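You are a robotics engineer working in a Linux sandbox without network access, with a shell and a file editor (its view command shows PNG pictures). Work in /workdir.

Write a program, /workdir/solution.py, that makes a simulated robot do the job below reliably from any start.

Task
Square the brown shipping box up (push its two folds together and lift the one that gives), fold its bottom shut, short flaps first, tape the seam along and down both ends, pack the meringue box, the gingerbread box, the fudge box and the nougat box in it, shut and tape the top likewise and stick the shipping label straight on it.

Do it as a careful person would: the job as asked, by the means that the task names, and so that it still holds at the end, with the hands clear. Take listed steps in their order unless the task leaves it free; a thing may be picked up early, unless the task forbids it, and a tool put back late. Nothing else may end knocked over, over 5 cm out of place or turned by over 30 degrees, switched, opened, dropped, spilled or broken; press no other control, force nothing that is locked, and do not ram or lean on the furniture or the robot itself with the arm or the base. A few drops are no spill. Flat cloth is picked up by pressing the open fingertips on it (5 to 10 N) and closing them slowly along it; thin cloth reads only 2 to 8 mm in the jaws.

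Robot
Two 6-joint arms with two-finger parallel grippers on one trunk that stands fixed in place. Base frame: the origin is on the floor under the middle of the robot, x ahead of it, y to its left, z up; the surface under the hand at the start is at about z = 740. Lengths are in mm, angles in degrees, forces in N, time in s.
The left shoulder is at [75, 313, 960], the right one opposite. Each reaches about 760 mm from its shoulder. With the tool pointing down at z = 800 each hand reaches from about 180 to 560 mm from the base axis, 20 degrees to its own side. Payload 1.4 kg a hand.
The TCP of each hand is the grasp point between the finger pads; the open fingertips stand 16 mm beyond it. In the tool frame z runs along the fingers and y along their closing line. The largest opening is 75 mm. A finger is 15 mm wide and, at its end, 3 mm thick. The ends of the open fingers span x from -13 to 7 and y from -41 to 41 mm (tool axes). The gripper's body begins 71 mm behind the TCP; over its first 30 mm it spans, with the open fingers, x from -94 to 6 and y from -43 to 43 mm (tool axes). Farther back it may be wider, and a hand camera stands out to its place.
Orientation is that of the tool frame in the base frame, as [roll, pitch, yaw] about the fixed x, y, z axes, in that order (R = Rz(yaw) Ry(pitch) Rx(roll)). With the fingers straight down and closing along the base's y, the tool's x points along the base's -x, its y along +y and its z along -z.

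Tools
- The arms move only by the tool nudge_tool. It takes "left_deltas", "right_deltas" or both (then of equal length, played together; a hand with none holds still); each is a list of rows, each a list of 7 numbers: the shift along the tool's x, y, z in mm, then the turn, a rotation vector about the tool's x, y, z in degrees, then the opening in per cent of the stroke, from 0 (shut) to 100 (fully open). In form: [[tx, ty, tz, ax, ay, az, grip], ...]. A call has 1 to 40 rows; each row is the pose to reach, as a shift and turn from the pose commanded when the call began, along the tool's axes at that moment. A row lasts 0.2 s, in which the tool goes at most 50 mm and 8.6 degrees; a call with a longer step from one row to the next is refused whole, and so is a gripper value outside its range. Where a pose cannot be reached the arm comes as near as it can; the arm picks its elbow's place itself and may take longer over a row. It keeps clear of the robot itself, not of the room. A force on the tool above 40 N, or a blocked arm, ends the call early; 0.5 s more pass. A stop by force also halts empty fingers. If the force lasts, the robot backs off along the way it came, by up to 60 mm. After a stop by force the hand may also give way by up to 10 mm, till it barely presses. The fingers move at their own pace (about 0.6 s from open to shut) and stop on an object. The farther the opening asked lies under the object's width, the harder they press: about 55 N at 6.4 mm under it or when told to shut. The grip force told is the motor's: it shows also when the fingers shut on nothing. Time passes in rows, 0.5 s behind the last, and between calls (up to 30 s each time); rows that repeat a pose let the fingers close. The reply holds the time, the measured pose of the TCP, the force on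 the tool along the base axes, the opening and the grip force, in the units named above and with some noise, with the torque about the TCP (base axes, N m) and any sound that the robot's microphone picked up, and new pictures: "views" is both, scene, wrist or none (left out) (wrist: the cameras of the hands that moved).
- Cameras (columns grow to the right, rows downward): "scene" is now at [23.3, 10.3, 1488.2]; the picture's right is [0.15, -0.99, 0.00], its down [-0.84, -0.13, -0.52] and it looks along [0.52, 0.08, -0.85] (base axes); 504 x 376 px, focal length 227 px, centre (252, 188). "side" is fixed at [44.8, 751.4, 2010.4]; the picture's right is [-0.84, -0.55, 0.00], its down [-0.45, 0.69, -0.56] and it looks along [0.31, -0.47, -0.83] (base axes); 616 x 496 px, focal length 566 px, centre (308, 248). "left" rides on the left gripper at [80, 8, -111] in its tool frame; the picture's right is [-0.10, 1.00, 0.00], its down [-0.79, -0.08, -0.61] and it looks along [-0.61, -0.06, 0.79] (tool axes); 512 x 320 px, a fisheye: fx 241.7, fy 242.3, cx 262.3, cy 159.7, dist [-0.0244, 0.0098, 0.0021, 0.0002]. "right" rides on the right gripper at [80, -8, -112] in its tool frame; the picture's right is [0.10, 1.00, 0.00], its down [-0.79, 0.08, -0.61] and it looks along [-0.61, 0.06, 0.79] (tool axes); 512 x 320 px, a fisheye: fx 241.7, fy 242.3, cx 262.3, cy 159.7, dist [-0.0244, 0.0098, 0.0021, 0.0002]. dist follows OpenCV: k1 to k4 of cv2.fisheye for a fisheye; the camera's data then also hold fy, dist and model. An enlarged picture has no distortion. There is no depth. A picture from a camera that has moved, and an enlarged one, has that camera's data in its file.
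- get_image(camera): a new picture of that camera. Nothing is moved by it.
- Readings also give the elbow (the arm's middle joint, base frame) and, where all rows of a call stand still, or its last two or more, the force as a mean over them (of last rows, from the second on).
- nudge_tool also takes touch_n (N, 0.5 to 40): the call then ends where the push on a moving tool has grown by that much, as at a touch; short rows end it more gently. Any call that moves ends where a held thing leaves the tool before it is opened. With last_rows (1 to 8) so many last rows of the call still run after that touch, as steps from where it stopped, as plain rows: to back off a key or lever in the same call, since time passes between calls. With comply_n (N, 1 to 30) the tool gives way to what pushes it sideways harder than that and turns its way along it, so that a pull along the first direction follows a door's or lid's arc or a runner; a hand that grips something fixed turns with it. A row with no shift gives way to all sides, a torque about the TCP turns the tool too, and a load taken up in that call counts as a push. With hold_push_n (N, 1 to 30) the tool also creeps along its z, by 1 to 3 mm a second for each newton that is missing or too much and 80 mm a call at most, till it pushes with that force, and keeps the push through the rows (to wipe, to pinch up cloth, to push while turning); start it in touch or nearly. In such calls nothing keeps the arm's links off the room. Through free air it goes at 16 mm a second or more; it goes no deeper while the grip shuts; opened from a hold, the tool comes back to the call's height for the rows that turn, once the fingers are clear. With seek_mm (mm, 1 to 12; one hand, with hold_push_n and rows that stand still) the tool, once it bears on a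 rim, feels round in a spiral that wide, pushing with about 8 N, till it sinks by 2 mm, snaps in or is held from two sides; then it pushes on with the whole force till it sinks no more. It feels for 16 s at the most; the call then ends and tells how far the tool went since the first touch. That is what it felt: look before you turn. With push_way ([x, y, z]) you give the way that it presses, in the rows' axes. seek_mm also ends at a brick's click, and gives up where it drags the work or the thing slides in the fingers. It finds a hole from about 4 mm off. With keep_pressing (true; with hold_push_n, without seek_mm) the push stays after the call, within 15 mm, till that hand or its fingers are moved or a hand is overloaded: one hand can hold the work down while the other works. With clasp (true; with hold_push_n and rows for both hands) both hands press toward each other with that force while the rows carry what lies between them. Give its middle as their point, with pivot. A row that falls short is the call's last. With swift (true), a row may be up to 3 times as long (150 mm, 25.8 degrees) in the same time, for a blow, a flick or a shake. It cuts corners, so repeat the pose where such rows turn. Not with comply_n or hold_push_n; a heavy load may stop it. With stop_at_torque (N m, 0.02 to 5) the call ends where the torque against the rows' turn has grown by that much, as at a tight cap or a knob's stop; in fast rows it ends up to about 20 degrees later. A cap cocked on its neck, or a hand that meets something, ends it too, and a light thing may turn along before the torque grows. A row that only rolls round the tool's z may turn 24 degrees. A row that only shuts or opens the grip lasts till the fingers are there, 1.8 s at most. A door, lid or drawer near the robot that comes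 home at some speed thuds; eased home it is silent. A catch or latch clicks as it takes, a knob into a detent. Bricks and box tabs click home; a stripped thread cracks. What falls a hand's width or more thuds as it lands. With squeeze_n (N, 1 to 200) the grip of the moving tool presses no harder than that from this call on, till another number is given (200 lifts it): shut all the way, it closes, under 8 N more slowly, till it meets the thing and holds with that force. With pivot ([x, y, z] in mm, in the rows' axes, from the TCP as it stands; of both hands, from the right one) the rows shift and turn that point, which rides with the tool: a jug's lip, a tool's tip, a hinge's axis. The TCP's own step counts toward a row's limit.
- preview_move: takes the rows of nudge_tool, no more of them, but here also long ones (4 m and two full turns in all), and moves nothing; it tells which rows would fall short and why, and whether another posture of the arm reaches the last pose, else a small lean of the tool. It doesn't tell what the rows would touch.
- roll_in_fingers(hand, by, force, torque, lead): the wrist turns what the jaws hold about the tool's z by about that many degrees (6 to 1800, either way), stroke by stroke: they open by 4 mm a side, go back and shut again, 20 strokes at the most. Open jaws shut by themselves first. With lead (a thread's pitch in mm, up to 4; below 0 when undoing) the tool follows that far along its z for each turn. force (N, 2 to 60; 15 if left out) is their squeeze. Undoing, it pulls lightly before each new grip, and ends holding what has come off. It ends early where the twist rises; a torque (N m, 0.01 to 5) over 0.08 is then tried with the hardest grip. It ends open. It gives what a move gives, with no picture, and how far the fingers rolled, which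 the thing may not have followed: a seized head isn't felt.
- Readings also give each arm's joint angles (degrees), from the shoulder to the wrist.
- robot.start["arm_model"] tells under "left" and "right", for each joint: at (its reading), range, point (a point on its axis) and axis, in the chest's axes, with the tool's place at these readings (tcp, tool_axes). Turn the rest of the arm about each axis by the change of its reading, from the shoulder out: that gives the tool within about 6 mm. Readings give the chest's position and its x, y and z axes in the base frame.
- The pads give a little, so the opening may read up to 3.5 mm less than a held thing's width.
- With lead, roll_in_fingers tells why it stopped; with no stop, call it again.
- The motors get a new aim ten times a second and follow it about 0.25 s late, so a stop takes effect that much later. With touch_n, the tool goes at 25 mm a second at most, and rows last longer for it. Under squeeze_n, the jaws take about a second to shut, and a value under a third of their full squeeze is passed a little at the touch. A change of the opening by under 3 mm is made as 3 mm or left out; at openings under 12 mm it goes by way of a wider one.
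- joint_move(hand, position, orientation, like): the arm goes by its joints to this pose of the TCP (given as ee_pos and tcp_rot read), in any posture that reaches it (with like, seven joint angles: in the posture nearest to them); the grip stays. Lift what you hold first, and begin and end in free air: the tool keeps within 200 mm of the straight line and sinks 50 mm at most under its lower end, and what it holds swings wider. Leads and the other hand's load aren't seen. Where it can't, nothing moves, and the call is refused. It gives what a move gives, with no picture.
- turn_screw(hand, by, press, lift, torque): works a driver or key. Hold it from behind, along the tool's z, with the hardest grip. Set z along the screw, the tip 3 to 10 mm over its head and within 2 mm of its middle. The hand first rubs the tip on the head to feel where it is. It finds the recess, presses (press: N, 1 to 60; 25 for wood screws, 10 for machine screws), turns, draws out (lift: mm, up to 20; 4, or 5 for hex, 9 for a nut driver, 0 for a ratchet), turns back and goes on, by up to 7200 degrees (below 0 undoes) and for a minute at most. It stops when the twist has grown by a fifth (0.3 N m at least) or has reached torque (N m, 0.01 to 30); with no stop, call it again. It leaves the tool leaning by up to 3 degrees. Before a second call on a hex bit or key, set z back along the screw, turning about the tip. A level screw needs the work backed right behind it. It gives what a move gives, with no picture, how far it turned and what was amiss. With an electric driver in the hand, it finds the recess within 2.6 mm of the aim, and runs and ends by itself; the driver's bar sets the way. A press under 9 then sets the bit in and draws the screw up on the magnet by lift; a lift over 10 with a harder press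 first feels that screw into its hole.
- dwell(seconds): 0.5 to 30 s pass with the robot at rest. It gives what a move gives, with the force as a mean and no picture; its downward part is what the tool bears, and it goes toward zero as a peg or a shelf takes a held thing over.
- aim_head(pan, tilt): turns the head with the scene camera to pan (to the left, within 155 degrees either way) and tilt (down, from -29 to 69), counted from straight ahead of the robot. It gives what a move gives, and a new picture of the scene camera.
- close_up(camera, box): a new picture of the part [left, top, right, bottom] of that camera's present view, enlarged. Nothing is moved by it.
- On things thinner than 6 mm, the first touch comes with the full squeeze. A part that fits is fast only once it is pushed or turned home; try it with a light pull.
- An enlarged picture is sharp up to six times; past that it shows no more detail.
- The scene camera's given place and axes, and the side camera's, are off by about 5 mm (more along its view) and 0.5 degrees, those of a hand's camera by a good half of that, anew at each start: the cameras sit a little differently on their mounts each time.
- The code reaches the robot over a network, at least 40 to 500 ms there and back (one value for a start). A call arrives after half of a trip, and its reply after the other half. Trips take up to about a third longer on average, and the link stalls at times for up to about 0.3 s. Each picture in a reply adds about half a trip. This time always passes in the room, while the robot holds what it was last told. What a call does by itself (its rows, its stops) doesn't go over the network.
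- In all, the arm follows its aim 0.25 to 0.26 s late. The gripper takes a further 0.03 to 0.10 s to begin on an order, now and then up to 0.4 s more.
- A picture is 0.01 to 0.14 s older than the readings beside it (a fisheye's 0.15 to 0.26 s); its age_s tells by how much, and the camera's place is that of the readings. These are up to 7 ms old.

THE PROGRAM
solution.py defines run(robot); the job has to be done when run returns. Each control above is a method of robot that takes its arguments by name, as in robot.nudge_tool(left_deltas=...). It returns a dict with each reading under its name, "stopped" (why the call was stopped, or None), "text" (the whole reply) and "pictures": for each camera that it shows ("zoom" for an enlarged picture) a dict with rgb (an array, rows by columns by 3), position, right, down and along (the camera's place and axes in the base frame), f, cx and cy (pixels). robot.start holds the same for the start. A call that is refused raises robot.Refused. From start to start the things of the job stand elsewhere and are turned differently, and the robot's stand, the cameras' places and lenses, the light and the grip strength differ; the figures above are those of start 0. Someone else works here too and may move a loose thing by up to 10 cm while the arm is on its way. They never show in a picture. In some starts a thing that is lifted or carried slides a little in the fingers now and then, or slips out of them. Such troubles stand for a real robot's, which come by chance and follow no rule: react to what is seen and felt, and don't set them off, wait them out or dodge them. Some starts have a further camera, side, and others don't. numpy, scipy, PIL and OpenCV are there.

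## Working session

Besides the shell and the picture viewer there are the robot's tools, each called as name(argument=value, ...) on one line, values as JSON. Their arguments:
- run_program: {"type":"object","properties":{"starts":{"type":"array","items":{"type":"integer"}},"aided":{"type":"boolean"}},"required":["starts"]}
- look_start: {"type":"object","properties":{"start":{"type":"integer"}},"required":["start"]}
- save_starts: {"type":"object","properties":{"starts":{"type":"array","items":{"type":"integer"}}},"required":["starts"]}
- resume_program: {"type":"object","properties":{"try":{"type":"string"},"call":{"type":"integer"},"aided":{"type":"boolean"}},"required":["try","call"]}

Start 0 reads:
time: 0.0
left_ee_pos: [233.3, 499.8, 1006.2]
left_tcp_rot: [179.4, -0.5, -179.4]
left_force: [0.3, -0.3, 0.0]
left_wrist_torque: [-0.01, 0.0, 0.0]
left_opening: 75.2
left_gripper_force: 0.1
left_joint angles: [-42.3, 5.2, 0.0, 93.3, 81.4, 90.8, -41.6]
left_elbow: [93.1, 329.1, 1222.9]
right_ee_pos: [313.9, -106.9, 953.5]
right_tcp_rot: [179.3, -0.2, -179.1]
right_force: [0.6, 0.6, -0.2]
right_wrist_torque: [0.03, -0.01, -0.01]
right_opening: 75.2
right_gripper_force: 0.0
right_joint angles: [32.7, 18.3, 0.0, 89.3, 72.2, 89.3, 31.8]
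right_elbow: [146.9, -244.0, 1211.1]
chest position: [0.1, 0.1, 960.1]
chest axes: [[1.0, -0.0004, 0.0], [0.0004, 1.0, 0.0], [0.0, 0.0, 1.0]]
head pan, tilt: [8.5, 58.6]
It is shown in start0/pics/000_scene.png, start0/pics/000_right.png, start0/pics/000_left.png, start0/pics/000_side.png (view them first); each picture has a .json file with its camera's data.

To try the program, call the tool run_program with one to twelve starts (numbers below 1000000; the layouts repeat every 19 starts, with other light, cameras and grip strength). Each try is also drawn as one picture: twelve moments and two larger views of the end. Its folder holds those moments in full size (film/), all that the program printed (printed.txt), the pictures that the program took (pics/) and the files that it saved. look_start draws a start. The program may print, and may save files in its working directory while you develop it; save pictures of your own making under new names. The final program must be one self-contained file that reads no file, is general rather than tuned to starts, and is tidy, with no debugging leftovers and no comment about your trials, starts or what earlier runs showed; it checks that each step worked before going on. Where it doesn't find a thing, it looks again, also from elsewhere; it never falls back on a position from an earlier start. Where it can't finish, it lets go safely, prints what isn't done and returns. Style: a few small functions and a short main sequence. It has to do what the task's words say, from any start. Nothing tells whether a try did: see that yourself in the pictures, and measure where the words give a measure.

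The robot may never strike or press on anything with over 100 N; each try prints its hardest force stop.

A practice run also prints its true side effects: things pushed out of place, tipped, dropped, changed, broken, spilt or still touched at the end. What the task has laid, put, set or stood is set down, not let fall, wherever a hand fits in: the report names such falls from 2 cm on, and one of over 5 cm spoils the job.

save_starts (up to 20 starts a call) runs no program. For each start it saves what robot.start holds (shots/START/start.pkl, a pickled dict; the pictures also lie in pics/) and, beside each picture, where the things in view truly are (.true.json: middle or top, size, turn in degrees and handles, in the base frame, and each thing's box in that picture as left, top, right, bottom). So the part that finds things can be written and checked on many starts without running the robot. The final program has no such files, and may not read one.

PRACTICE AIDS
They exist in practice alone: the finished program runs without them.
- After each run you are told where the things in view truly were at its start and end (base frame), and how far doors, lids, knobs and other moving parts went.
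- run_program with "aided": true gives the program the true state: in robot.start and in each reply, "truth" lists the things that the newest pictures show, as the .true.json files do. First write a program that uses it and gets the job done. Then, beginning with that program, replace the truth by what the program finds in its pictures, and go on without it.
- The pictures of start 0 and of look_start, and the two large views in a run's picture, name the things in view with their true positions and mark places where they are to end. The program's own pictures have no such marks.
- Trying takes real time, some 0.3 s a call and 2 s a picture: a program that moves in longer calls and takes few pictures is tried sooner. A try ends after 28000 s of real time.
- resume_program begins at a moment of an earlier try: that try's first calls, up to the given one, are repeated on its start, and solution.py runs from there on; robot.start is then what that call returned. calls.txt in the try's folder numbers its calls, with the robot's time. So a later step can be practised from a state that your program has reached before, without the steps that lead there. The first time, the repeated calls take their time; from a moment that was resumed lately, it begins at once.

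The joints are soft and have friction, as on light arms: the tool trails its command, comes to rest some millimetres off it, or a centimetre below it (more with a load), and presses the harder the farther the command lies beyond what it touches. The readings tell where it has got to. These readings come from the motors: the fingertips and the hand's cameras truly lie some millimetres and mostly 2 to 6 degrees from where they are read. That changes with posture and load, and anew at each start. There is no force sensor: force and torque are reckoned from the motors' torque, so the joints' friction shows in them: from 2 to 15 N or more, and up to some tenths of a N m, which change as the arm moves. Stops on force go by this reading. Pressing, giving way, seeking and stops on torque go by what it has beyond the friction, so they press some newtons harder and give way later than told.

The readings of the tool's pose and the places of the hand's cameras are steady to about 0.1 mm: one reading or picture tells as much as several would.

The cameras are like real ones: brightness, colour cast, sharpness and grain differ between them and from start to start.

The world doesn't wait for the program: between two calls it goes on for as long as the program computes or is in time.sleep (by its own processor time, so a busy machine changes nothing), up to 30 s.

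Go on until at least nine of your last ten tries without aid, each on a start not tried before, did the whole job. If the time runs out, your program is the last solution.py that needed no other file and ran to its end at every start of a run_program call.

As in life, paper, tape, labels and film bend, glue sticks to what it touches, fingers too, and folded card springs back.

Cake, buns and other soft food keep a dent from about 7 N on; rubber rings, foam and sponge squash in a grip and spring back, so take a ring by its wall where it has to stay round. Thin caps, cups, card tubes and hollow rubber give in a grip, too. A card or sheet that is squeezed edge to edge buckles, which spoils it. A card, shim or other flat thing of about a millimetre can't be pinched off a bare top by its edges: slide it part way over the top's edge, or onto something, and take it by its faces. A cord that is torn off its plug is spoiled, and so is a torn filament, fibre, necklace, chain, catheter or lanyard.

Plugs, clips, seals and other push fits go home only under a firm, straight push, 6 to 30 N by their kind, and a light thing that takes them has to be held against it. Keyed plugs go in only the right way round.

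```bash
cd /workdir; ls -laR . | head -50; cat start0/pics/*.json; nproc; free -g; python3 -V
```

```text
.:
total 16
drwxr-xr-x  4 agent agent 4096 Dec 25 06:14 .
drwxr-xr-x 22 root  root  4096 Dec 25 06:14 ..
drwxr-xr-x  2 agent agent 4096 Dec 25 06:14 pics
drwxr-xr-x  3 agent agent 4096 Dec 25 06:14 start0

./pics:
total 8
drwxr-xr-x 2 agent agent 4096 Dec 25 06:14 .
drwxr-xr-x 4 agent agent 4096 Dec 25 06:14 ..

./start0:
total 12
drwxr-xr-x 3 agent agent 4096 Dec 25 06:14 .
drwxr-xr-x 4 agent agent 4096 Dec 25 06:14 ..
drwxr-xr-x 2 agent agent 4096 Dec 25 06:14 pics

./start0/pics:
total 1260
drwxr-xr-x 2 agent agent   4096 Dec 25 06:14 .
drwxr-xr-x 3 agent agent   4096 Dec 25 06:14 ..
-rw-r--r-- 1 agent agent    270 Jan  1  1970 000_left.json
-rw-r--r-- 1 agent agent 263497 Jan  1  1970 000_left.png
-rw-r--r-- 1 agent agent    273 Jan  1  1970 000_right.json
-rw-r--r-- 1 agent agent 256794 Jan  1  1970 000_right.png
-rw-r--r-- 1 agent agent    194 Jan  1  1970 000_scene.json
-rw-r--r-- 1 agent agent 274637 Jan  1  1970 000_scene.png
-rw-r--r-- 1 agent agent    195 Jan  1  1970 000_side.json
-rw-r--r-- 1 agent agent 461725 Jan  1  1970 000_side.png
{"position": [153.8, 505.9, 1118.3], "right": [0.0874, 0.9961, 0.0111], "down": [0.7933, -0.0763, 0.604], "along": [0.6024, -0.044, -0.797], "f": 241.7, "cx": 262.3, "cy": 159.7, "fy": 242.3, "dist": [-0.0244, 0.0098, 0.0021, 0.0002], "model": "fisheye", "age_s": 0.207}{"position": [233.4, -117.4, 1064.4], "right": [-0.1125, 0.9936, 0.0138], "down": [0.7889, 0.0809, 0.6093], "along": [0.6043, 0.0795, -0.7928], "f": 241.7, "cx": 262.3, "cy": 159.7, "fy": 242.3, "dist": [-0.0244, 0.0098, 0.0021, 0.0002], "model": "fisheye", "age_s": 0.231}{"position": [23.3, 10.3, 1488.2], "right": [0.1472, -0.9891, 0.0], "down": [-0.8443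, -0.1257, -0.5209], "along": [0.5152, 0.0767, -0.8536], "f": 226.7, "cx": 252.0, "cy": 188.0, "age_s": 0.038}{"position": [44.8, 751.4, 2010.4], "right": [-0.8357, -0.5492, 0.0], "down": [-0.4532, 0.6896, -0.5648], "along": [0.3102, -0.472, -0.8252], "f": 565.6, "cx": 308.0, "cy": 248.0, "age_s": 0.032}2
               total        used        free      shared  buff/cache   available
Mem:               3           0           3           0           0           3
Swap:              0           0           0
Python 3.13.15
```

View /workdir/start0/pics/000_scene.png

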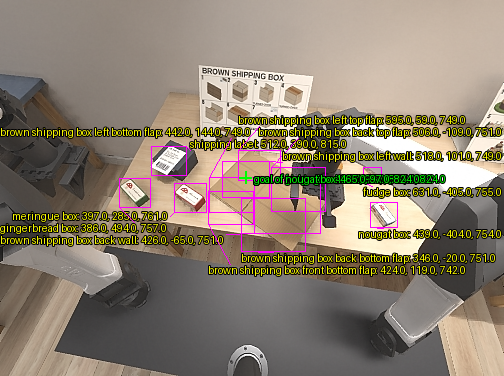

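View /workdir/start0/pics/000_side.png

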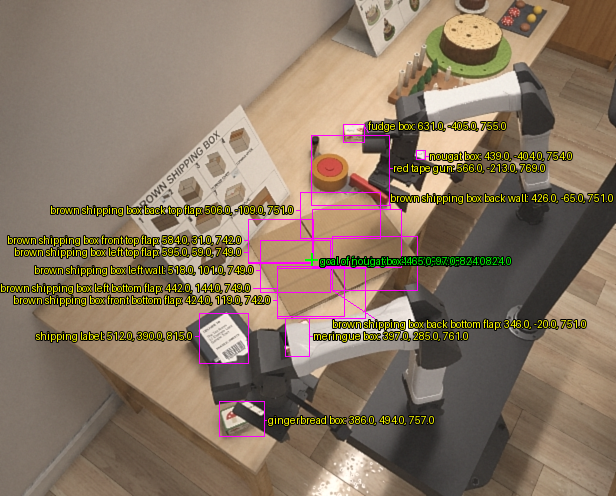

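View /workdir/start0/pics/000_left.png

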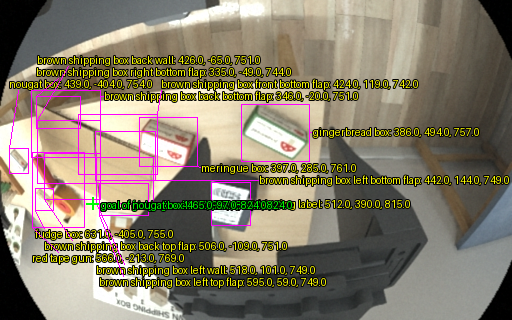

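View /workdir/start0/pics/000_right.png

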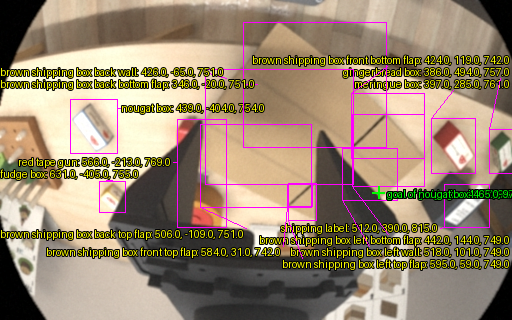

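save_starts(starts=[0,1,2,3,4,5,6,7,8,9,10,11,12,13,14,15,16,17,18])

```text
shots/0: start.pkl, pics/000_scene.true.json, pics/000_right.true.json, pics/000_left.true.json, pics/000_side.true.json
shots/1: start.pkl, pics/000_scene.true.json, pics/000_right.true.json, pics/000_left.true.json, pics/000_side.true.json
shots/2: start.pkl, pics/000_scene.true.json, pics/000_right.true.json, pics/000_left.true.json, pics/000_side.true.json
shots/3: start.pkl, pics/000_scene.true.json, pics/000_right.true.json, pics/000_left.true.json, pics/000_side.true.json
shots/4: start.pkl, pics/000_scene.true.json, pics/000_right.true.json, pics/000_left.true.json, pics/000_side.true.json
shots/5: start.pkl, pics/000_scene.true.json, pics/000_right.true.json, pics/000_left.true.json, pics/000_side.true.json
shots/6: start.pkl, pics/000_scene.true.json, pics/000_right.true.json, pics/000_left.true.json, pics/000_side.true.json
shots/7: start.pkl, pics/000_scene.true.json, pics/000_right.true.json, pics/000_left.true.json, pics/000_side.true.json
shots/8: start.pkl, pics/000_scene.true.json, pics/000_right.true.json, pics/000_left.true.json, pics/000_side.true.json
shots/9: start.pkl, pics/000_scene.true.json, pics/000_right.true.json, pics/000_left.true.json, pics/000_side.true.json
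shots/10: start.pkl, pics/000_scene.true.json, pics/000_right.true.json, pics/000_left.true.json, pics/000_side.true.json
shots/11: start.pkl, pics/000_scene.true.json, pics/000_right.true.json, pics/000_left.true.json, pics/000_side.true.json
shots/12: start.pkl, pics/000_scene.true.json, pics/000_right.true.json, pics/000_left.true.json, pics/000_side.true.json
shots/13: start.pkl, pics/000_scene.true.json, pics/000_right.true.json, pics/000_left.true.json, pics/000_side.true.json
shots/14: start.pkl, pics/000_scene.true.json, pics/000_right.true.json, pics/000_left.true.json, pics/000_side.true.json
shots/15: start.pkl, pics/000_scene.true.json, pics/000_right.true.json, pics/000_left.true.json, pics/000_side.true.json
shots/16: start.pkl, pics/000_scene.true.json, pics/000_right.true.json, pics/000_left.true.json, pics/000_side.true.json
shots/17: start.pkl, pics/000_scene.true.json, pics/000_right.true.json, pics/000_left.true.json, pics/000_side.true.json
shots/18: start.pkl, pics/000_scene.true.json, pics/000_right.true.json, pics/000_left.true.json, pics/000_side.true.json
```

```bash
cd /workdir; ls -R shots/0; python3 -c "
import json
d=json.load(open('shots/0/pics/000_side.true.json'))
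print(type(d))
for t in (d if isinstance(d,list) else d.items()): print(t)
import pickle
s=pickle.load(open('shots/0/start.pkl','rb'))
for k,v in s.items():
    if k=='pictures':
        for c,p in v.items(): print(c,{a:(b if a!='rgb' else b.shape) for a,b in p.items()})
    else: print(k,v)
"
```

```text
shots/0:
pics
start.pkl

shots/0/pics:
000_left.json
000_left.png
000_left.true.json
000_right.json
000_right.png
000_right.true.json
000_scene.json
000_scene.png
000_scene.true.json
000_side.json
000_side.png
000_side.true.json
<class 'dict'>
('time_s', 0.0)
('things', [{'name': 'meringue box', 'centre': [397.0, 285.0, 761.0], 'size': [100.0, 50.0, 42.0], 'yaw': -116.0, 'tilt': 0, 'foot_top_z': [740.0, 782.0], 'box': [285, 318, 309, 356]}, {'name': 'brown shipping box inside', 'top': [465.0, 97.0, 824.0], 'size': [208.0, 148.0], 'yaw': -119.0}, {'name': 'gingerbread box', 'centre': [386.0, 494.0, 757.0], 'size': [105.0, 48.0, 34.0], 'yaw': -124.0, 'tilt': 0, 'foot_top_z': [740.0, 774.0], 'box': [219, 401, 264, 436]}, {'name': 'fudge box', 'centre': [631.0, -405.0, 755.0], 'size': [75.0, 45.0, 30.0], 'yaw': 38.0, 'tilt': 0, 'foot_top_z': [740.0, 770.0], 'box': [343, 124, 364, 142]}, {'name': 'nougat box', 'centre': [439.0, -404.0, 754.0], 'size': [80.0, 40.0, 28.0], 'yaw': -151.0, 'tilt': 0, 'foot_top_z': [740.0, 768.0], 'box': [416, 150, 425, 159]}, {'name': 'shipping label', 'centre': [512.0, 390.0, 815.0], 'size': [76.0, 114.0, 0.0], 'yaw': -109.0, 'tilt': 0, 'foot_top_z': [814.0, 816.0], 'box': [199, 313, 248, 363]}, {'name': 'brown shipping box right bottom flap', 'centre': [335.0, -49.0, 744.0], 'handles': [[319.0, -11.0, 744.0]], 'moves': 'turns', 'axis': [0.48, 0.87, -0.03], 'pivot': [371.0, -68.0, 744.0], 'now': -0.0, 'shut_open': [90.0, 0.0]}, {'name': 'brown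 shipping box back bottom flap', 'centre': [346.0, -20.0, 751.0], 'handles': [[301.0, -36.0, 751.0]], 'moves': 'turns', 'axis': [-0.49, -0.87, 0.0], 'pivot': [382.0, -40.0, 751.0], 'now': 0.0, 'shut_open': [90.0, 0.0], 'box': [332, 236, 417, 290]}, {'name': 'brown shipping box back wall', 'centre': [426.0, -65.0, 751.0], 'moves': 'turns', 'axis': [-0.87, 0.49, 0.0], 'pivot': [373.0, -161.0, 749.0], 'now': 178.0, 'shut_open': [90.0, 0.0], 'box': [312, 209, 401, 267]}, {'name': 'brown shipping box back top flap', 'centre': [506.0, -109.0, 751.0], 'handles': [[534.0, -125.0, 751.0]], 'moves': 'turns', 'axis': [0.49, 0.87, 0.0], 'pivot': [470.0, -89.0, 751.0], 'now': 0.5, 'shut_open': [90.0, 0.0], 'box': [300, 192, 380, 238]}, {'name': 'brown shipping box front bottom flap', 'centre': [424.0, 119.0, 742.0], 'handles': [[413.0, 166.0, 742.0]], 'moves': 'turns', 'axis': [0.49, 0.87, 0.0], 'pivot': [459.0, 100.0, 742.0], 'now': 0.0, 'shut_open': [90.0, 0.0], 'box': [277, 268, 365, 318]}, {'name': 'red tape gun', 'centre': [566.0, -213.0, 769.0], 'size': [307.0, 125.0, 58.0], 'yaw': -7.0, 'tilt': 0, 'foot_top_z': [740.0, 798.0], 'handles': [[471.0, -218.0, 769.0]], 'box': [311, 135, 389, 205]}, {'name': 'brown shipping box left bottom flap', 'centre': [442.0, 144.0, 749.0], 'handles': [[401.0, 137.0, 750.0]], 'moves': 'turns', 'axis': [-0.48, -0.87, 0.03], 'pivot': [477.0, 124.0, 749.0], 'now': 0.0, 'shut_open': [90.0, 0.0], 'box': [277, 266, 344, 316]}, {'name': 'brown shipping box left wall', 'centre': [518.0, 101.0, 749.0], 'moves': 'turns', 'axis': [-0.87, 0.49, 0.0], 'pivot': [479.0, 31.0, 750.0], 'now': 2.0, 'shut_open': [90.0, 0.0], 'box': [260, 240, 330, 292]}, {'name': 'brown shipping box front top flap', 'centre': [584.0, 31.0, 742.0], 'handles': [[612.0, 15.0, 742.0]],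 'moves': 'turns', 'axis': [-0.49, -0.87, 0.0], 'pivot': [548.0, 51.0, 742.0], 'now': -0.0, 'shut_open': [90.0, 0.0], 'box': [248, 219, 313, 262]}, {'name': 'brown shipping box left top flap', 'centre': [595.0, 59.0, 749.0], 'handles': [[623.0, 43.0, 749.0]], 'moves': 'turns', 'axis': [0.48, 0.87, -0.03], 'pivot': [559.0, 79.0, 749.0], 'now': 0.0, 'shut_open': [90.0, 0.0], 'box': [248, 219, 312, 263]}])
stopped None
text time: 0.0
left_ee_pos: [233.3, 499.8, 1006.2]
left_tcp_rot: [179.4, -0.5, -179.4]
left_force: [0.3, -0.3, 0.0]
left_wrist_torque: [-0.01, 0.0, 0.0]
left_opening: 75.2
left_gripper_force: 0.1
left_joint angles: [-42.3, 5.2, 0.0, 93.3, 81.4, 90.8, -41.6]
left_elbow: [93.1, 329.1, 1222.9]
right_ee_pos: [313.9, -106.9, 953.5]
right_tcp_rot: [179.3, -0.2, -179.1]
right_force: [0.6, 0.6, -0.2]
right_wrist_torque: [0.03, -0.01, -0.01]
right_opening: 75.2
right_gripper_force: 0.0
right_joint angles: [32.7, 18.3, 0.0, 89.3, 72.2, 89.3, 31.8]
right_elbow: [146.9, -244.0, 1211.1]
chest position: [0.1, 0.1, 960.1]
chest axes: [[1.0, -0.0004, 0.0], [0.0004, 1.0, 0.0], [0.0, 0.0, 1.0]]
head pan, tilt: [8.5, 58.6]
time 0.0
left_ee_pos [233.3, 499.8, 1006.2]
left_tcp_rot [179.4, -0.5, -179.4]
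left_force [0.3, -0.3, 0.0]
left_wrist_torque [-0.01, 0.0, 0.0]
left_opening 75.2
left_gripper_force 0.1
left_joint angles [-42.3, 5.2, 0.0, 93.3, 81.4, 90.8, -41.6]
left_elbow [93.1, 329.1, 1222.9]
right_ee_pos [313.9, -106.9, 953.5]
right_tcp_rot [179.3, -0.2, -179.1]
right_force [0.6, 0.6, -0.2]
right_wrist_torque [0.03, -0.01, -0.01]
right_opening 75.2
right_gripper_force 0.0
right_joint angles [32.7, 18.3, 0.0, 89.3, 72.2, 89.3, 31.8]
right_elbow [146.9, -244.0, 1211.1]
chest position [0.1, 0.1, 960.1]
chest axes [[1.0, -0.0004, 0.0], [0.0004, 1.0, 0.0], [0.0, 0.0, 1.0]]
head pan, tilt [8.5, 58.6]
scene {'position': array([  23.3,   10.3, 1488.2]), 'right': array([ 0.1472, -0.9891,  0.    ]), 'down': array([-0.8443, -0.1257, -0.5209]), 'along': array([ 0.5152,  0.0767, -0.8536]), 'f': 226.7, 'cx': 252.0, 'cy': 188.0, 'age_s': 0.038, 'rgb': (376, 504, 3)}
right {'position': array([ 233.4, -117.4, 1064.4]), 'right': array([-0.1125,  0.9936,  0.0138]), 'down': array([0.7889, 0.0809, 0.6093]), 'along': array([ 0.6043,  0.0795, -0.7928]), 'f': 241.7, 'cx': 262.3, 'cy': 159.7, 'fy': 242.3, 'dist': array([-0.0244,  0.0098,  0.0021,  0.0002]), 'model': 'fisheye', 'age_s': 0.231, 'rgb': (320, 512, 3)}
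left {'position': array([ 153.8,  505.9, 1118.3]), 'right': array([0.0874, 0.9961, 0.0111]), 'down': array([ 0.7933, -0.0763,  0.604 ]), 'along': array([ 0.6024, -0.044 , -0.797 ]), 'f': 241.7, 'cx': 262.3, 'cy': 159.7, 'fy': 242.3, 'dist': array([-0.0244,  0.0098,  0.0021,  0.0002]), 'model': 'fisheye', 'age_s': 0.207, 'rgb': (320, 512, 3)}
side {'position': array([  44.8,  751.4, 2010.4]), 'right': array([-0.8357, -0.5492,  0.    ]), 'down': array([-0.4532,  0.6896, -0.5648]), 'along': array([ 0.3102, -0.472 , -0.8252]), 'f': 565.6, 'cx': 308.0, 'cy': 248.0, 'age_s': 0.032, 'rgb': (496, 616, 3)}
arm_model {'left': {'at': [-42.3, 5.18, 0.0, 93.31, 81.44, 90.77, -41.63], 'range': [[-148.0, 173.0], [-88.0, 118.0], [0.0, 0.0], [2.0, 175.0], [-88.0, 88.0], [2.0, 178.0], [-118.0, 118.0]], 'point': [[60.0, 300.0, -40.9], [74.8, 313.4, 0.0], [74.8, 313.4, 0.0], [92.4, 329.5, 262.9], [278.2, 498.5, 286.1], [307.5, 525.2, 212.2], [278.0, 499.0, 176.8]], 'axis': [[0.0, 0.0, -1.0], [-0.673, 0.7397, 0.0], [0.0, 0.0, 0.0], [-0.673, 0.7397, 0.0], [-0.673, 0.7397, 0.0], [0.7397, 0.673, 0.0013], [0.0081, -0.0108, 0.9999]], 'slides': [False, False, False, False, False, False, False], 'tcp': [232.9, 499.9, 46.2], 'tool_axes': [[-0.9999, -0.0117, 0.0079], [-0.0117, 0.9999, 0.0109], [-0.0081, 0.0108, -0.9999]]}, 'right': {'at': [32.7, 18.33, 0.0, 89.29, 72.19, 89.29, 31.75], 'range': [[-148.0, 173.0], [-88.0, 118.0], [0.0, 0.0], [2.0, 175.0], [-88.0, 88.0], [2.0, 178.0], [-118.0, 118.0]], 'point': [[60.0, -300.0, -40.9], [76.8, -289.2, 0.0], [76.8, -289.2, 0.0], [146.7, -244.3, 250.6], [358.5, -108.4, 233.6], [391.9, -86.9, 159.8], [358.5, -107.8, 124.3]], 'axis': [[0.0, 0.0, 1.0], [-0.5403, 0.8415, 0.0], [0.0, 0.0, 0.0], [-0.5403, 0.8415, 0.0], [-0.5403, 0.8415, 0.0], [-0.8415, -0.5403, -0.0033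], [-0.0039, 0.0121, -0.9999]], 'slides': [False, False, False, False, False, False, False], 'tcp': [314.0, -107.0, -6.5], 'tool_axes': [[-0.9999, -0.0166, 0.0037], [-0.0165, 0.9998, 0.0122], [-0.0039, 0.0121, -0.9999]]}}
```

```bash
cd /workdir; mkdir -p tools view; cat > tools/sheet.py <<'E'
import pickle,sys,numpy as np,cv2
ims=[]
for i in range(19):
    s=pickle.load(open(f'shots/{i}/start.pkl','rb'))
    im=s['pictures']['scene']['rgb'][40:300,40:460].copy()
    cv2.putText(im,str(i),(5,20),0,0.7,(255,0,0),2)
    ims.append(im)
ims.append(ims[0]*0)
rows=[np.hstack(ims[i:i+4]) for i in range(0,20,4)]
cv2.imwrite('view/a.png',np.vstack(rows)[:,:,::-1])
E
python3 tools/sheet.py
python3 -c "
import json,glob,pickle
for i in range(19):
    T={}
    for f in glob.glob(f'shots/{i}/pics/*.true.json'):
        for t in json.load(open(f))['things']: T[t['name']]=t
    s=pickle.load(open(f'shots/{i}/start.pkl','rb'))
    print('---',i, list(s['pictures']), s['left_ee_pos'], s['right_ee_pos'], s['head pan, tilt'], s['pictures']['scene']['position'],s['pictures']['scene']['f'])
    print('  ', '; '.join(f\"{n.split()[0] if 'inside' not in n else 'inside'} {[int(x) for x in t.get('centre',t.get('top'))]} {[int(x) for x in t['size']]} {int(t['yaw'])}\" for n,t in sorted(T.items()) if 'size' in t))
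"
```

```text
--- 0 ['scene', 'right', 'left', 'side'] [233.3, 499.8, 1006.2] [313.9, -106.9, 953.5] [8.5, 58.6] [  23.3   10.3 1488.2] 226.7
   inside [465, 97, 824] [208, 148] -119; fudge [631, -405, 755] [75, 45, 30] 38; gingerbread [386, 494, 757] [105, 48, 34] -124; meringue [397, 285, 761] [100, 50, 42] -116; nougat [439, -404, 754] [80, 40, 28] -151; red [566, -213, 769] [307, 125, 58] -7; shipping [512, 390, 815] [76, 114, 0] -109
--- 1 ['scene', 'right', 'left', 'side'] [247.2, 596.3, 955.1] [299.8, -393.4, 954.0] [5.1, 55.5] [  27.3    6.5 1492.1] 245.5
   inside [433, 180, 823] [208, 148] -90; cake [598, -620, 801] [16, 16, 115] -90; chocolate [548, -670, 795] [29, 29, 78] -90; drying [523, -645, 754] [200, 200, 28] -90; fudge [491, -370, 755] [75, 45, 30] 93; gingerbread [401, 509, 757] [105, 48, 34] -46; meringue [409, 337, 761] [100, 50, 42] -169; nougat [379, -408, 754] [80, 40, 28] 130; red [486, -204, 769] [307, 125, 58] -2; shipping [583, 400, 815] [76, 114, 0] -90; short [448, -670, 777] [16, 16, 42] -90; tall [498, -620, 788] [18, 18, 65] -90
--- 2 ['scene', 'right', 'left', 'side'] [340.9, 276.5, 987.2] [298.2, -397.1, 950.3] [3.7, 60.2] [  22.     4.4 1486.3] 193.1
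   inside [312, 129, 823] [208, 148] -83; chocolate [448, -620, 795] [29, 29, 78] -90; fudge [294, -393, 755] [75, 45, 30] -6; gingerbread [307, 452, 757] [105, 48, 34] -174; label [467, 353, 777] [120, 118, 75] -109; meringue [299, 331, 761] [100, 50, 42] 21; nougat [421, -422, 754] [80, 40, 28] -126; red [415, -233, 769] [307, 125, 58] -13; shipping [443, 361, 815] [76, 114, 0] -109; short [348, -620, 777] [16, 16, 42] -90; tall [398, -670, 788] [18, 18, 65] -90
--- 3 ['scene', 'right', 'left', 'side'] [254.7, 477.5, 977.9] [271.5, -448.3, 981.8] [-3.4, 66.4] [  14.3   -3.5 1479.2] 203.8
   brown [429, 54, 742] [220, 101, 4] -79; inside [385, 45, 823] [208, 148] -79; cake [498, -720, 801] [16, 16, 115] -90; chocolate [448, -770, 795] [29, 29, 78] -90; fudge [290, -525, 755] [75, 45, 30] 150; gingerbread [361, 407, 757] [105, 48, 34] -25; label [508, 302, 777] [120, 118, 75] -97; meringue [302, 275, 761] [100, 50, 42] 10; nougat [456, -473, 754] [80, 40, 28] -48; red [416, -323, 769] [307, 125, 58] 5; shipping [482, 305, 815] [76, 114, 0] -97; short [348, -720, 777] [16, 16, 42] -90; tall [398, -770, 788] [18, 18, 65] -90
--- 4 ['scene', 'right', 'left', 'side'] [305.3, 134.3, 973.1] [324.3, -521.1, 954.4] [-7.5, 64.8] [  16.    -8.1 1481. ] 220.2
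   inside [333, 30, 823] [208, 148] -90; cake [498, -720, 801] [16, 16, 115] -90; chocolate [448, -720, 795] [29, 29, 78] -90; fudge [271, -542, 755] [75, 45, 30] 149; gingerbread [250, 234, 757] [105, 48, 34] 72; label [509, 250, 777] [120, 118, 75] -90; meringue [373, 403, 761] [100, 50, 42] 19; nougat [382, -527, 754] [80, 40, 28] -5; red [387, -353, 769] [307, 125, 58] -2; shipping [483, 250, 815] [76, 114, 0] -90; short [348, -720, 777] [16, 16, 42] -90; tall [398, -770, 788] [18, 18, 65] -90
--- 5 ['scene', 'right', 'left', 'side'] [277.1, 441.9, 951.8] [352.0, -175.9, 953.3] [-11.8, 60.5] [  20.4  -13.9 1485.9] 196.7
   brown [336, 0, 742] [220, 101, 4] -62; inside [297, -21, 823] [208, 148] -62; fudge [308, -590, 755] [75, 45, 30] -82; gingerbread [320, 326, 757] [105, 48, 34] 142; meringue [342, 211, 761] [100, 50, 42] 19; nougat [519, -469, 754] [80, 40, 28] -56; red [445, -322, 769] [307, 125, 58] 2; shipping [543, 224, 815] [76, 114, 0] -112
--- 6 ['scene', 'right', 'left', 'side'] [322.9, 75.0, 956.7] [282.1, -567.2, 954.6] [-20.8, 64.9] [  12.2  -22.1 1480.8] 238.9
   brown [397, -43, 742] [220, 101, 4] -119; inside [358, -22, 823] [208, 148] -119; chocolate [448, -770, 795] [29, 29, 78] -90; fudge [275, -572, 755] [75, 45, 30] 156; gingerbread [362, 192, 757] [105, 48, 34] -64; label [560, 176, 777] [120, 118, 75] -105; meringue [255, 170, 761] [100, 50, 42] -59; nougat [467, -554, 754] [80, 40, 28] -60; shipping [535, 182, 815] [76, 114, 0] -105; short [348, -770, 777] [16, 16, 42] -90
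--- 7 ['scene', 'right', 'left', 'side'] [317.5, 234.9, 952.8] [296.6, -400.5, 951.5] [1.0, 58.7] [2.4000e+01 1.3000e+00 1.4881e+03] 188.1
   brown [532, 182, 742] [220, 101, 4] -103; inside [488, 192, 823] [208, 148] -103; chocolate [498, -620, 795] [29, 29, 78] -90; fudge [325, -419, 755] [75, 45, 30] 121; gingerbread [444, 474, 757] [105, 48, 34] 68; meringue [358, 310, 761] [100, 50, 42] -98; nougat [454, -434, 754] [80, 40, 28] 166; shipping [564, 388, 815] [76, 114, 0] -98; short [398, -620, 777] [16, 16, 42] -90; tall [448, -670, 788] [18, 18, 65] -90
--- 8 ['scene', 'right', 'left', 'side'] [289.4, 419.0, 969.4] [227.6, -499.8, 1012.2] [-9.6, 55.7] [  26.3  -12.2 1491.8] 249.3
   brown [407, -79, 742] [220, 101, 4] -77; inside [364, -89, 823] [208, 148] -77; fudge [550, -624, 755] [75, 45, 30] 129; gingerbread [483, 194, 757] [105, 48, 34] -115; meringue [457, 320, 761] [100, 50, 42] -162; nougat [661, -557, 754] [80, 40, 28] -11; shipping [643, 171, 815] [76, 114, 0] -95; short [448, -770, 777] [16, 16, 42] -90
--- 9 ['scene', 'right', 'left', 'side'] [340.8, 275.2, 953.6] [292.9, -407.4, 950.9] [1.9, 58.9] [  23.7    2.3 1487.8] 215.9
   inside [445, 144, 823] [208, 148] -124; cake [548, -570, 801] [16, 16, 115] -90; chocolate [498, -620, 795] [29, 29, 78] -90; fudge [316, -409, 755] [75, 45, 30] -31; gingerbread [450, 482, 757] [105, 48, 34] -101; meringue [348, 360, 761] [100, 50, 42] 153; nougat [451, -369, 754] [80, 40, 28] 155; shipping [647, 377, 815] [76, 114, 0] -62; short [398, -670, 777] [16, 16, 42] -90; tall [448, -620, 788] [18, 18, 65] -90
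--- 10 ['scene', 'right', 'left', 'side'] [297.2, 262.2, 953.1] [307.1, -376.0, 948.8] [2.8, 65.2] [  15.8    3.  1480.6] 208.4
   brown [259, 146, 742] [220, 101, 4] -82; inside [215, 139, 823] [208, 148] -82; chocolate [398, -620, 795] [29, 29, 78] -90; fudge [320, -429, 755] [75, 45, 30] 58; gingerbread [304, 461, 757] [105, 48, 34] 7; label [508, 343, 777] [120, 118, 75] -99; meringue [219, 356, 761] [100, 50, 42] -93; nougat [214, -408, 754] [80, 40, 28] -58; red [432, -269, 769] [307, 125, 58] -4; shipping [483, 347, 815] [76, 114, 0] -99; short [298, -620, 777] [16, 16, 42] -90
--- 11 ['scene', 'right', 'left', 'side'] [262.6, 584.3, 954.8] [293.4, -407.0, 990.7] [7.6, 65.7] [  14.8    8.1 1480. ] 203.0
   brown [428, 130, 742] [220, 101, 4] -90; inside [383, 130, 823] [208, 148] -90; cake [548, -620, 801] [16, 16, 115] -90; chocolate [498, -670, 795] [29, 29, 78] -90; drying [473, -695, 754] [200, 200, 28] -90; fudge [294, -394, 755] [75, 45, 30] 151; gingerbread [351, 509, 757] [105, 48, 34] -112; label [559, 350, 777] [120, 118, 75] -90; meringue [326, 314, 761] [100, 50, 42] -135; nougat [489, -438, 754] [80, 40, 28] 29; red [437, -253, 769] [307, 125, 58] -2; shipping [533, 350, 815] [76, 114, 0] -90; short [398, -720, 777] [16, 16, 42] -90; tall [448, -670, 788] [18, 18, 65] -90
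--- 12 ['scene', 'right', 'left', 'side'] [342.2, 202.5, 954.2] [332.8, -514.5, 953.4] [-2.3, 62.1] [  19.8   -2.6 1484. ] 215.2
   brown [425, 36, 742] [220, 101, 4] -74; inside [382, 24, 823] [208, 148] -74; chocolate [498, -720, 795] [29, 29, 78] -90; fudge [415, -469, 755] [75, 45, 30] -8; gingerbread [393, 458, 757] [105, 48, 34] 160; label [507, 285, 777] [120, 118, 75] -61; meringue [363, 236, 761] [100, 50, 42] -73; nougat [531, -500, 754] [80, 40, 28] 162; shipping [485, 272, 815] [76, 114, 0] -61; short [398, -670, 777] [16, 16, 42] -90; tall [448, -720, 788] [18, 18, 65] -90
--- 13 ['scene', 'right', 'left', 'side'] [318.7, 238.4, 1024.3] [298.8, -400.9, 949.8] [-1.1, 61.2] [ 2.0900e+01 -1.2000e+00  1.4851e+03] 229.7
   brown [348, 112, 742] [220, 101, 4] -91; inside [303, 113, 823] [208, 148] -91; chocolate [448, -670, 795] [29, 29, 78] -90; fudge [290, -468, 755] [75, 45, 30] -82; gingerbread [322, 454, 757] [105, 48, 34] -146; label [509, 300, 777] [120, 118, 75] -90; meringue [358, 338, 761] [100, 50, 42] 76; nougat [532, -180, 754] [80, 40, 28] -141; red [386, -304, 769] [307, 125, 58] -2; shipping [483, 300, 815] [76, 114, 0] -90; short [348, -670, 777] [16, 16, 42] -90
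--- 14 ['scene', 'right', 'left', 'side'] [343.0, 196.6, 973.1] [264.2, -55.2, 953.8] [0.6, 59.2] [2.3400e+01 7.0000e-01 1.4875e+03] 252.9
   brown [443, 66, 742] [220, 101, 4] -73; inside [400, 54, 823] [208, 148] -73; fudge [324, -403, 755] [75, 45, 30] 34; gingerbread [338, 400, 757] [105, 48, 34] 29; label [553, 288, 777] [120, 118, 75] -108; meringue [365, 276, 761] [100, 50, 42] 91; nougat [556, -466, 754] [80, 40, 28] -89; red [475, -263, 769] [307, 125, 58] 3; shipping [528, 296, 815] [76, 114, 0] -108
--- 15 ['scene', 'right', 'left', 'side'] [329.4, 222.4, 952.6] [293.7, -411.9, 952.0] [4.2, 58.9] [  23.6    5.  1487.9] 189.3
   brown [428, 130, 742] [220, 101, 4] -90; inside [383, 130, 823] [208, 148] -90; fudge [385, -425, 755] [75, 45, 30] 8; gingerbread [440, 320, 757] [105, 48, 34] 117; label [559, 350, 777] [120, 118, 75] -90; meringue [403, 489, 761] [100, 50, 42] 167; nougat [541, -395, 754] [80, 40, 28] 132; red [436, -254, 769] [307, 125, 58] -2; shipping [533, 350, 815] [76, 114, 0] -90; short [398, -620, 777] [16, 16, 42] -90
--- 16 ['scene', 'right', 'left', 'side'] [301.5, 143.8, 975.1] [269.2, -454.7, 1010.8] [-6.8, 61.9] [  19.7   -7.8 1484.3] 248.7
   inside [447, 52, 823] [208, 148] -94; fudge [309, -509, 755] [75, 45, 30] -80; gingerbread [291, 232, 757] [105, 48, 34] 1; label [509, 250, 777] [120, 118, 75] -90; meringue [357, 404, 761] [100, 50, 42] 170; nougat [460, -495, 754] [80, 40, 28] 96; red [386, -354, 769] [307, 125, 58] -2; shipping [483, 250, 815] [76, 114, 0] -90; short [348, -720, 777] [16, 16, 42] -90
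--- 17 ['scene', 'right', 'left', 'side'] [332.1, 514.4, 955.6] [301.8, -138.2, 995.2] [-9.8, 51.9] [  30.3  -13.2 1496.8] 260.3
   brown [447, 18, 742] [220, 101, 4] -74; inside [404, 6, 823] [208, 148] -74; fudge [447, -463, 755] [75, 45, 30] -12; gingerbread [445, 365, 757] [105, 48, 34] -175; meringue [383, 218, 761] [100, 50, 42] 115; nougat [394, -558, 754] [80, 40, 28] -71; shipping [609, 227, 815] [76, 114, 0] -103
--- 18 ['scene', 'right', 'left', 'side'] [350.4, 302.2, 953.4] [297.1, -406.3, 972.2] [0.7, 54.5] [2.8700e+01 1.0000e+00 1.4933e+03] 260.2
   brown [378, 130, 742] [220, 101, 4] -90; inside [333, 130, 823] [208, 148] -90; chocolate [448, -620, 795] [29, 29, 78] -90; fudge [404, -428, 755] [75, 45, 30] 12; gingerbread [334, 450, 757] [105, 48, 34] -92; label [509, 350, 777] [120, 118, 75] -90; meringue [360, 316, 761] [100, 50, 42] -17; nougat [296, -411, 754] [80, 40, 28] -64; red [386, -254, 769] [307, 125, 58] -2; shipping [483, 350, 815] [76, 114, 0] -90; short [348, -620, 777] [16, 16, 42] -90
```

View /workdir/view/a.png

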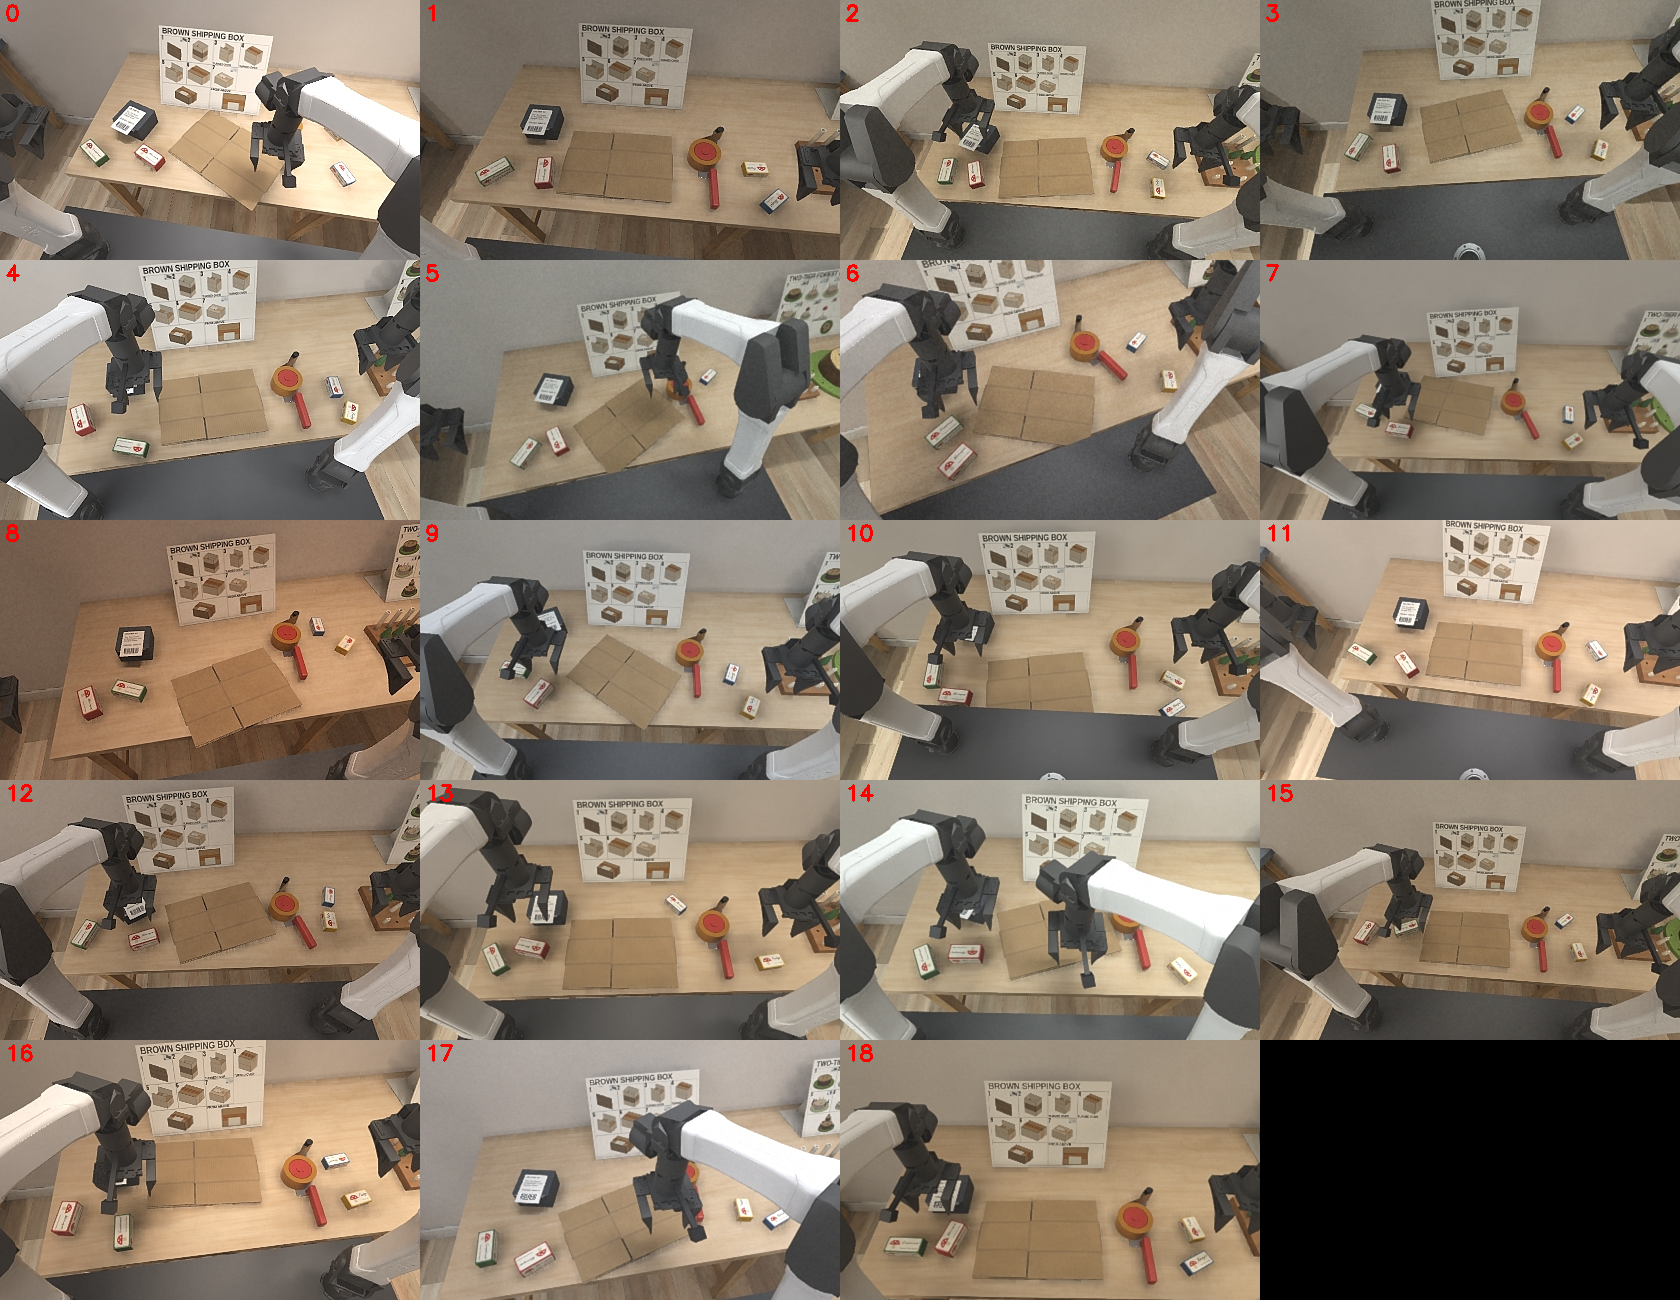

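```bash
cd /workdir; cat > solution.py <<'E'
import numpy as np, cv2
def px(p,P):
    d=np.array(P,float)-p['position']
    return np.array([p['cx']+p['f']*(d@p['right'])/(d@p['along']),p['cy']+p['f']*(d@p['down'])/(d@p['along'])])
def run(robot):
    s=robot.start
    print(s.keys())
    for t in s.get('truth',[]): print(t)
    r=robot.close_up(camera='scene',box=[195,55,320,155])
    print(r.keys(), {k:(v if k!='rgb' else v.shape) for k,v in r['pictures']['zoom'].items()})
    for cam in ('scene','side'):
        p=s['pictures'][cam]
        for P,w in (([486,-204,769],55),([590,400,800],32),([480,180,745],75)):
            u=px(p,P); w=w*(1 if cam=='scene' else 1.25)
            robot.close_up(camera=cam,box=[int(u[0]-w),int(u[1]-w),int(u[0]+w),int(u[1]+w)])
E
```

```text
(no output)
```

run_program(starts=[1], aided=true)

```text
start 1: the program ran to its end; ended at 4 s after 7 calls; force stops 0; side effects: none; picture: runs/002_start1/film.png
truly, at the start (base frame, mm): meringue box middle [409.0, 337.0, 761.0], turned -169.0 degrees; brown shipping box inside top [433.0, 180.0, 823.0], turned -90.0 degrees; gingerbread box middle [401.0, 509.0, 757.0], turned -46.0 degrees; fudge box middle [491.0, -370.0, 755.0], turned 93.0 degrees; nougat box middle [379.0, -408.0, 754.0], turned 130.0 degrees; shipping label middle [583.0, 400.0, 815.0], turned -90.0 degrees; short toadstool stem middle [448.0, -570.0, 777.0], turned -90.0 degrees; tall toadstool stem middle [498.0, -620.0, 788.0], turned -90.0 degrees; chocolate fir middle [548.0, -570.0, 795.0], turned -90.0 degrees; red tape gun middle [486.0, -204.0, 769.0], turned -2.0 degrees; short toadstool stem middle [448.0, -670.0, 777.0], turned -90.0 degrees; chocolate fir middle [548.0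, -620.0, 795.0], turned -90.0 degrees; cake pillar middle [598.0, -570.0, 801.0], turned -90.0 degrees; drying block middle [523.0, -645.0, 754.0], turned -90.0 degrees; chocolate fir middle [548.0, -670.0, 795.0], turned -90.0 degrees; cake pillar middle [598.0, -620.0, 801.0], turned -90.0 degrees
truly, at the end (base frame, mm): meringue box middle [409.0, 337.0, 761.0], turned -169.0 degrees; brown shipping box inside top [433.0, 180.0, 823.0], turned -90.0 degrees; gingerbread box middle [401.0, 509.0, 757.0], turned -46.0 degrees; fudge box middle [491.0, -370.0, 755.0], turned 93.0 degrees; nougat box middle [379.0, -408.0, 754.0], turned 130.0 degrees; shipping label middle [583.0, 400.0, 815.0], turned -90.0 degrees; short toadstool stem middle [448.0, -570.0, 777.0], turned -90.0 degrees; tall toadstool stem middle [498.0, -620.0, 788.0], turned -90.0 degrees; chocolate fir middle [548.0, -570.0, 795.0], turned -90.0 degrees; red tape gun middle [486.0, -204.0, 769.0], turned -2.0 degrees; short toadstool stem middle [448.0, -670.0, 777.0], turned -90.0 degrees; chocolate fir middle [548.0, -620.0, 795.0], turned -90.0 degrees; cake pillar middle [598.0, -570.0, 801.0], turned -90.0 degrees; drying block middle [523.0, -645.0, 754.0], turned -90.0 degrees; chocolate fir middle [548.0, -670.0, 795.0], turned -90.0 degrees; cake pillar middle [598.0, -620.0, 801.0], turned -90.0 degrees
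 shipping box inside', 'top': [433.0, 180.0, 823.0], 'size': [208.0, 148.0], 'yaw': -90.0}
{'name': 'gingerbread box', 'centre': [401.0, 509.0, 757.0], 'size': [105.0, 48.0, 34.0], 'yaw': -46.0, 'tilt': 0, 'foot_top_z': [740.0, 774.0]}
{'name': 'fudge box', 'centre': [491.0, -370.0, 755.0], 'size': [75.0, 45.0, 30.0], 'yaw': 93.0, 'tilt': 0, 'foot_top_z': [740.0, 770.0]}
{'name': 'nougat box', 'centre': [379.0, -408.0, 754.0], 'size': [80.0, 40.0, 28.0], 'yaw': 130.0, 'tilt': 0, 'foot_top_z': [740.0, 768.0]}
{'name': 'shipping label', 'centre': [583.0, 400.0, 815.0], 'size': [76.0, 114.0, 0.0], 'yaw': -90.0, 'tilt': 0, 'foot_top_z': [814.0, 816.0]}
{'name': 'short toadstool stem', 'centre': [448.0, -570.0, 777.0], 'size': [16.0, 16.0, 42.0], 'yaw': -90.0, 'tilt': 0, 'foot_top_z': [756.0, 798.0]}
{'name': 'tall toadstool stem', 'centre': [498.0, -620.0, 788.0], 'size': [18.0, 18.0, 65.0], 'yaw': -90.0, 'tilt': 0, 'foot_top_z': [756.0, 821.0]}
{'name': 'chocolate fir', 'centre': [548.0, -570.0, 795.0], 'size': [29.0, 29.0, 78.0], 'yaw': -90.0, 'tilt': 0, 'foot_top_z': [756.0, 834.0]}
{'name': 'red tape gun', 'centre': [486.0, -204.0, 769.0], 'size': [307.0, 125.0, 58.0], 'yaw': -2.0, 'tilt': 0, 'foot_top_z': [740.0, 798.0], 'handles': [[392.0, -218.0, 769.0]]}
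{'name': 'short toadstool stem', 'centre': [448.0, -670.0, 777.0], 'size': [16.0, 16.0, 42.0], 'yaw': -90.0, 'tilt': 0, 'foot_top_z': [756.0, 798.0]}
{'name': 'chocolate fir', 'centre': [548.0, -620.0, 795.0], 'size': [29.0, 29.0, 78.0], 'yaw': -90.0, 'tilt': 0, 'foot_top_z': [756.0, 834.0]}
{'name': 'cake pillar', 'centre': [598.0, -570.0, 801.0], 'size': [16.0, 16.0, 115.0], 'yaw': -90.0, 'tilt': 0, 'foot_top_z': [744.0, 859.0]}
{'name': 'drying block', 'centre': [523.0, -645.0, 754.0], 'size': [200.0, 200.0, 28.0], 'yaw': -90.0, 'tilt': 0, 'foot_top_z': [740.0, 768.0]}
{'name': 'chocolate fir', 'centre': [548.0, -670.0, 795.0], 'size': [29.0, 29.0, 78.0], 'yaw': -90.0, 'tilt': 0, 'foot_top_z': [756.0, 834.0]}
{'name': 'cake pillar', 'centre': [598.0, -620.0, 801.0], 'size': [16.0, 16.0, 115.0], 'yaw': -90.0, 'tilt': 0, 'foot_top_z': [744.0, 859.0]}
dict_keys(['stopped', 'text', '3.76 times; it has an f, cx and cy of its own', 'truth', 'pictures']) {'position': array([  27.3,    6.5, 1492.1]), 'right': array([ 0.0888, -0.996 ,  0.    ]), 'down': array([-0.8209, -0.0732, -0.5664]), 'along': array([ 0.5642,  0.0503, -0.8241]), 'f': 923.1, 'cx': 231.3, 'cy': 500.1, 'age_s': 0.048, 'rgb': (376, 504, 3)}
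```

```bash
cd /workdir; ls runs/002_start1 runs/002_start1/pics; cat runs/002_start1/calls.txt; grep -i "brown" runs/002_start1/printed.txt; cat > tools/mont.py <<'E'
import sys,cv2,numpy as np
# usage: mont.py out cols height files...
out,cols,h=sys.argv[1],int(sys.argv[2]),int(sys.argv[3])
ims=[]
for f in sys.argv[4:]:
    im=cv2.imread(f)
    s=h/im.shape[0]
    im=cv2.resize(im,None,fx=s,fy=s,interpolation=cv2.INTER_AREA if s<1 else cv2.INTER_CUBIC)[:h]
    cv2.putText(im,f.split('/')[-1][:-4],(3,14),0,0.5,(0,255,255),1)
    ims.append(im)
rows=[np.hstack(ims[i:i+cols]) for i in range(0,len(ims),cols)]
W=max(r.shape[1] for r in rows)
cv2.imwrite(out,np.vstack([np.pad(r,((0,0),(0,W-r.shape[1]),(0,0))) for r in rows]))
E
```

```text
runs/002_start1:
calls.txt
film
film.png
pics
printed.txt
solution.py

runs/002_start1/pics:
000_left.json
000_left.png
000_right.json
000_right.png
000_scene.json
000_scene.png
000_side.json
000_side.png
001_zoom.json
001_zoom.png
002_zoom.json
002_zoom.png
003_zoom.json
003_zoom.png
004_zoom.json
004_zoom.png
005_zoom.json
005_zoom.png
006_zoom.json
006_zoom.png
007_zoom.json
007_zoom.png
1 0.2 s close_up
2 0.8 s close_up
3 1.3 s close_up
4 1.8 s close_up
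5 2.4 s close_up
6 2.9 s close_up
7 3.5 s close_up
{'name': 'brown shipping box inside', 'top': [433.0, 180.0, 823.0], 'size': [208.0, 148.0], 'yaw': -90.0}
```

```bash
cd /workdir; python3 tools/mont.py view/a.png 1 900 runs/002_start1/pics/001_zoom.png;  python3 tools/mont.py view/b.png 3 500 runs/002_start1/pics/00[2-7]_zoom.png
```

```text
(no output)
```

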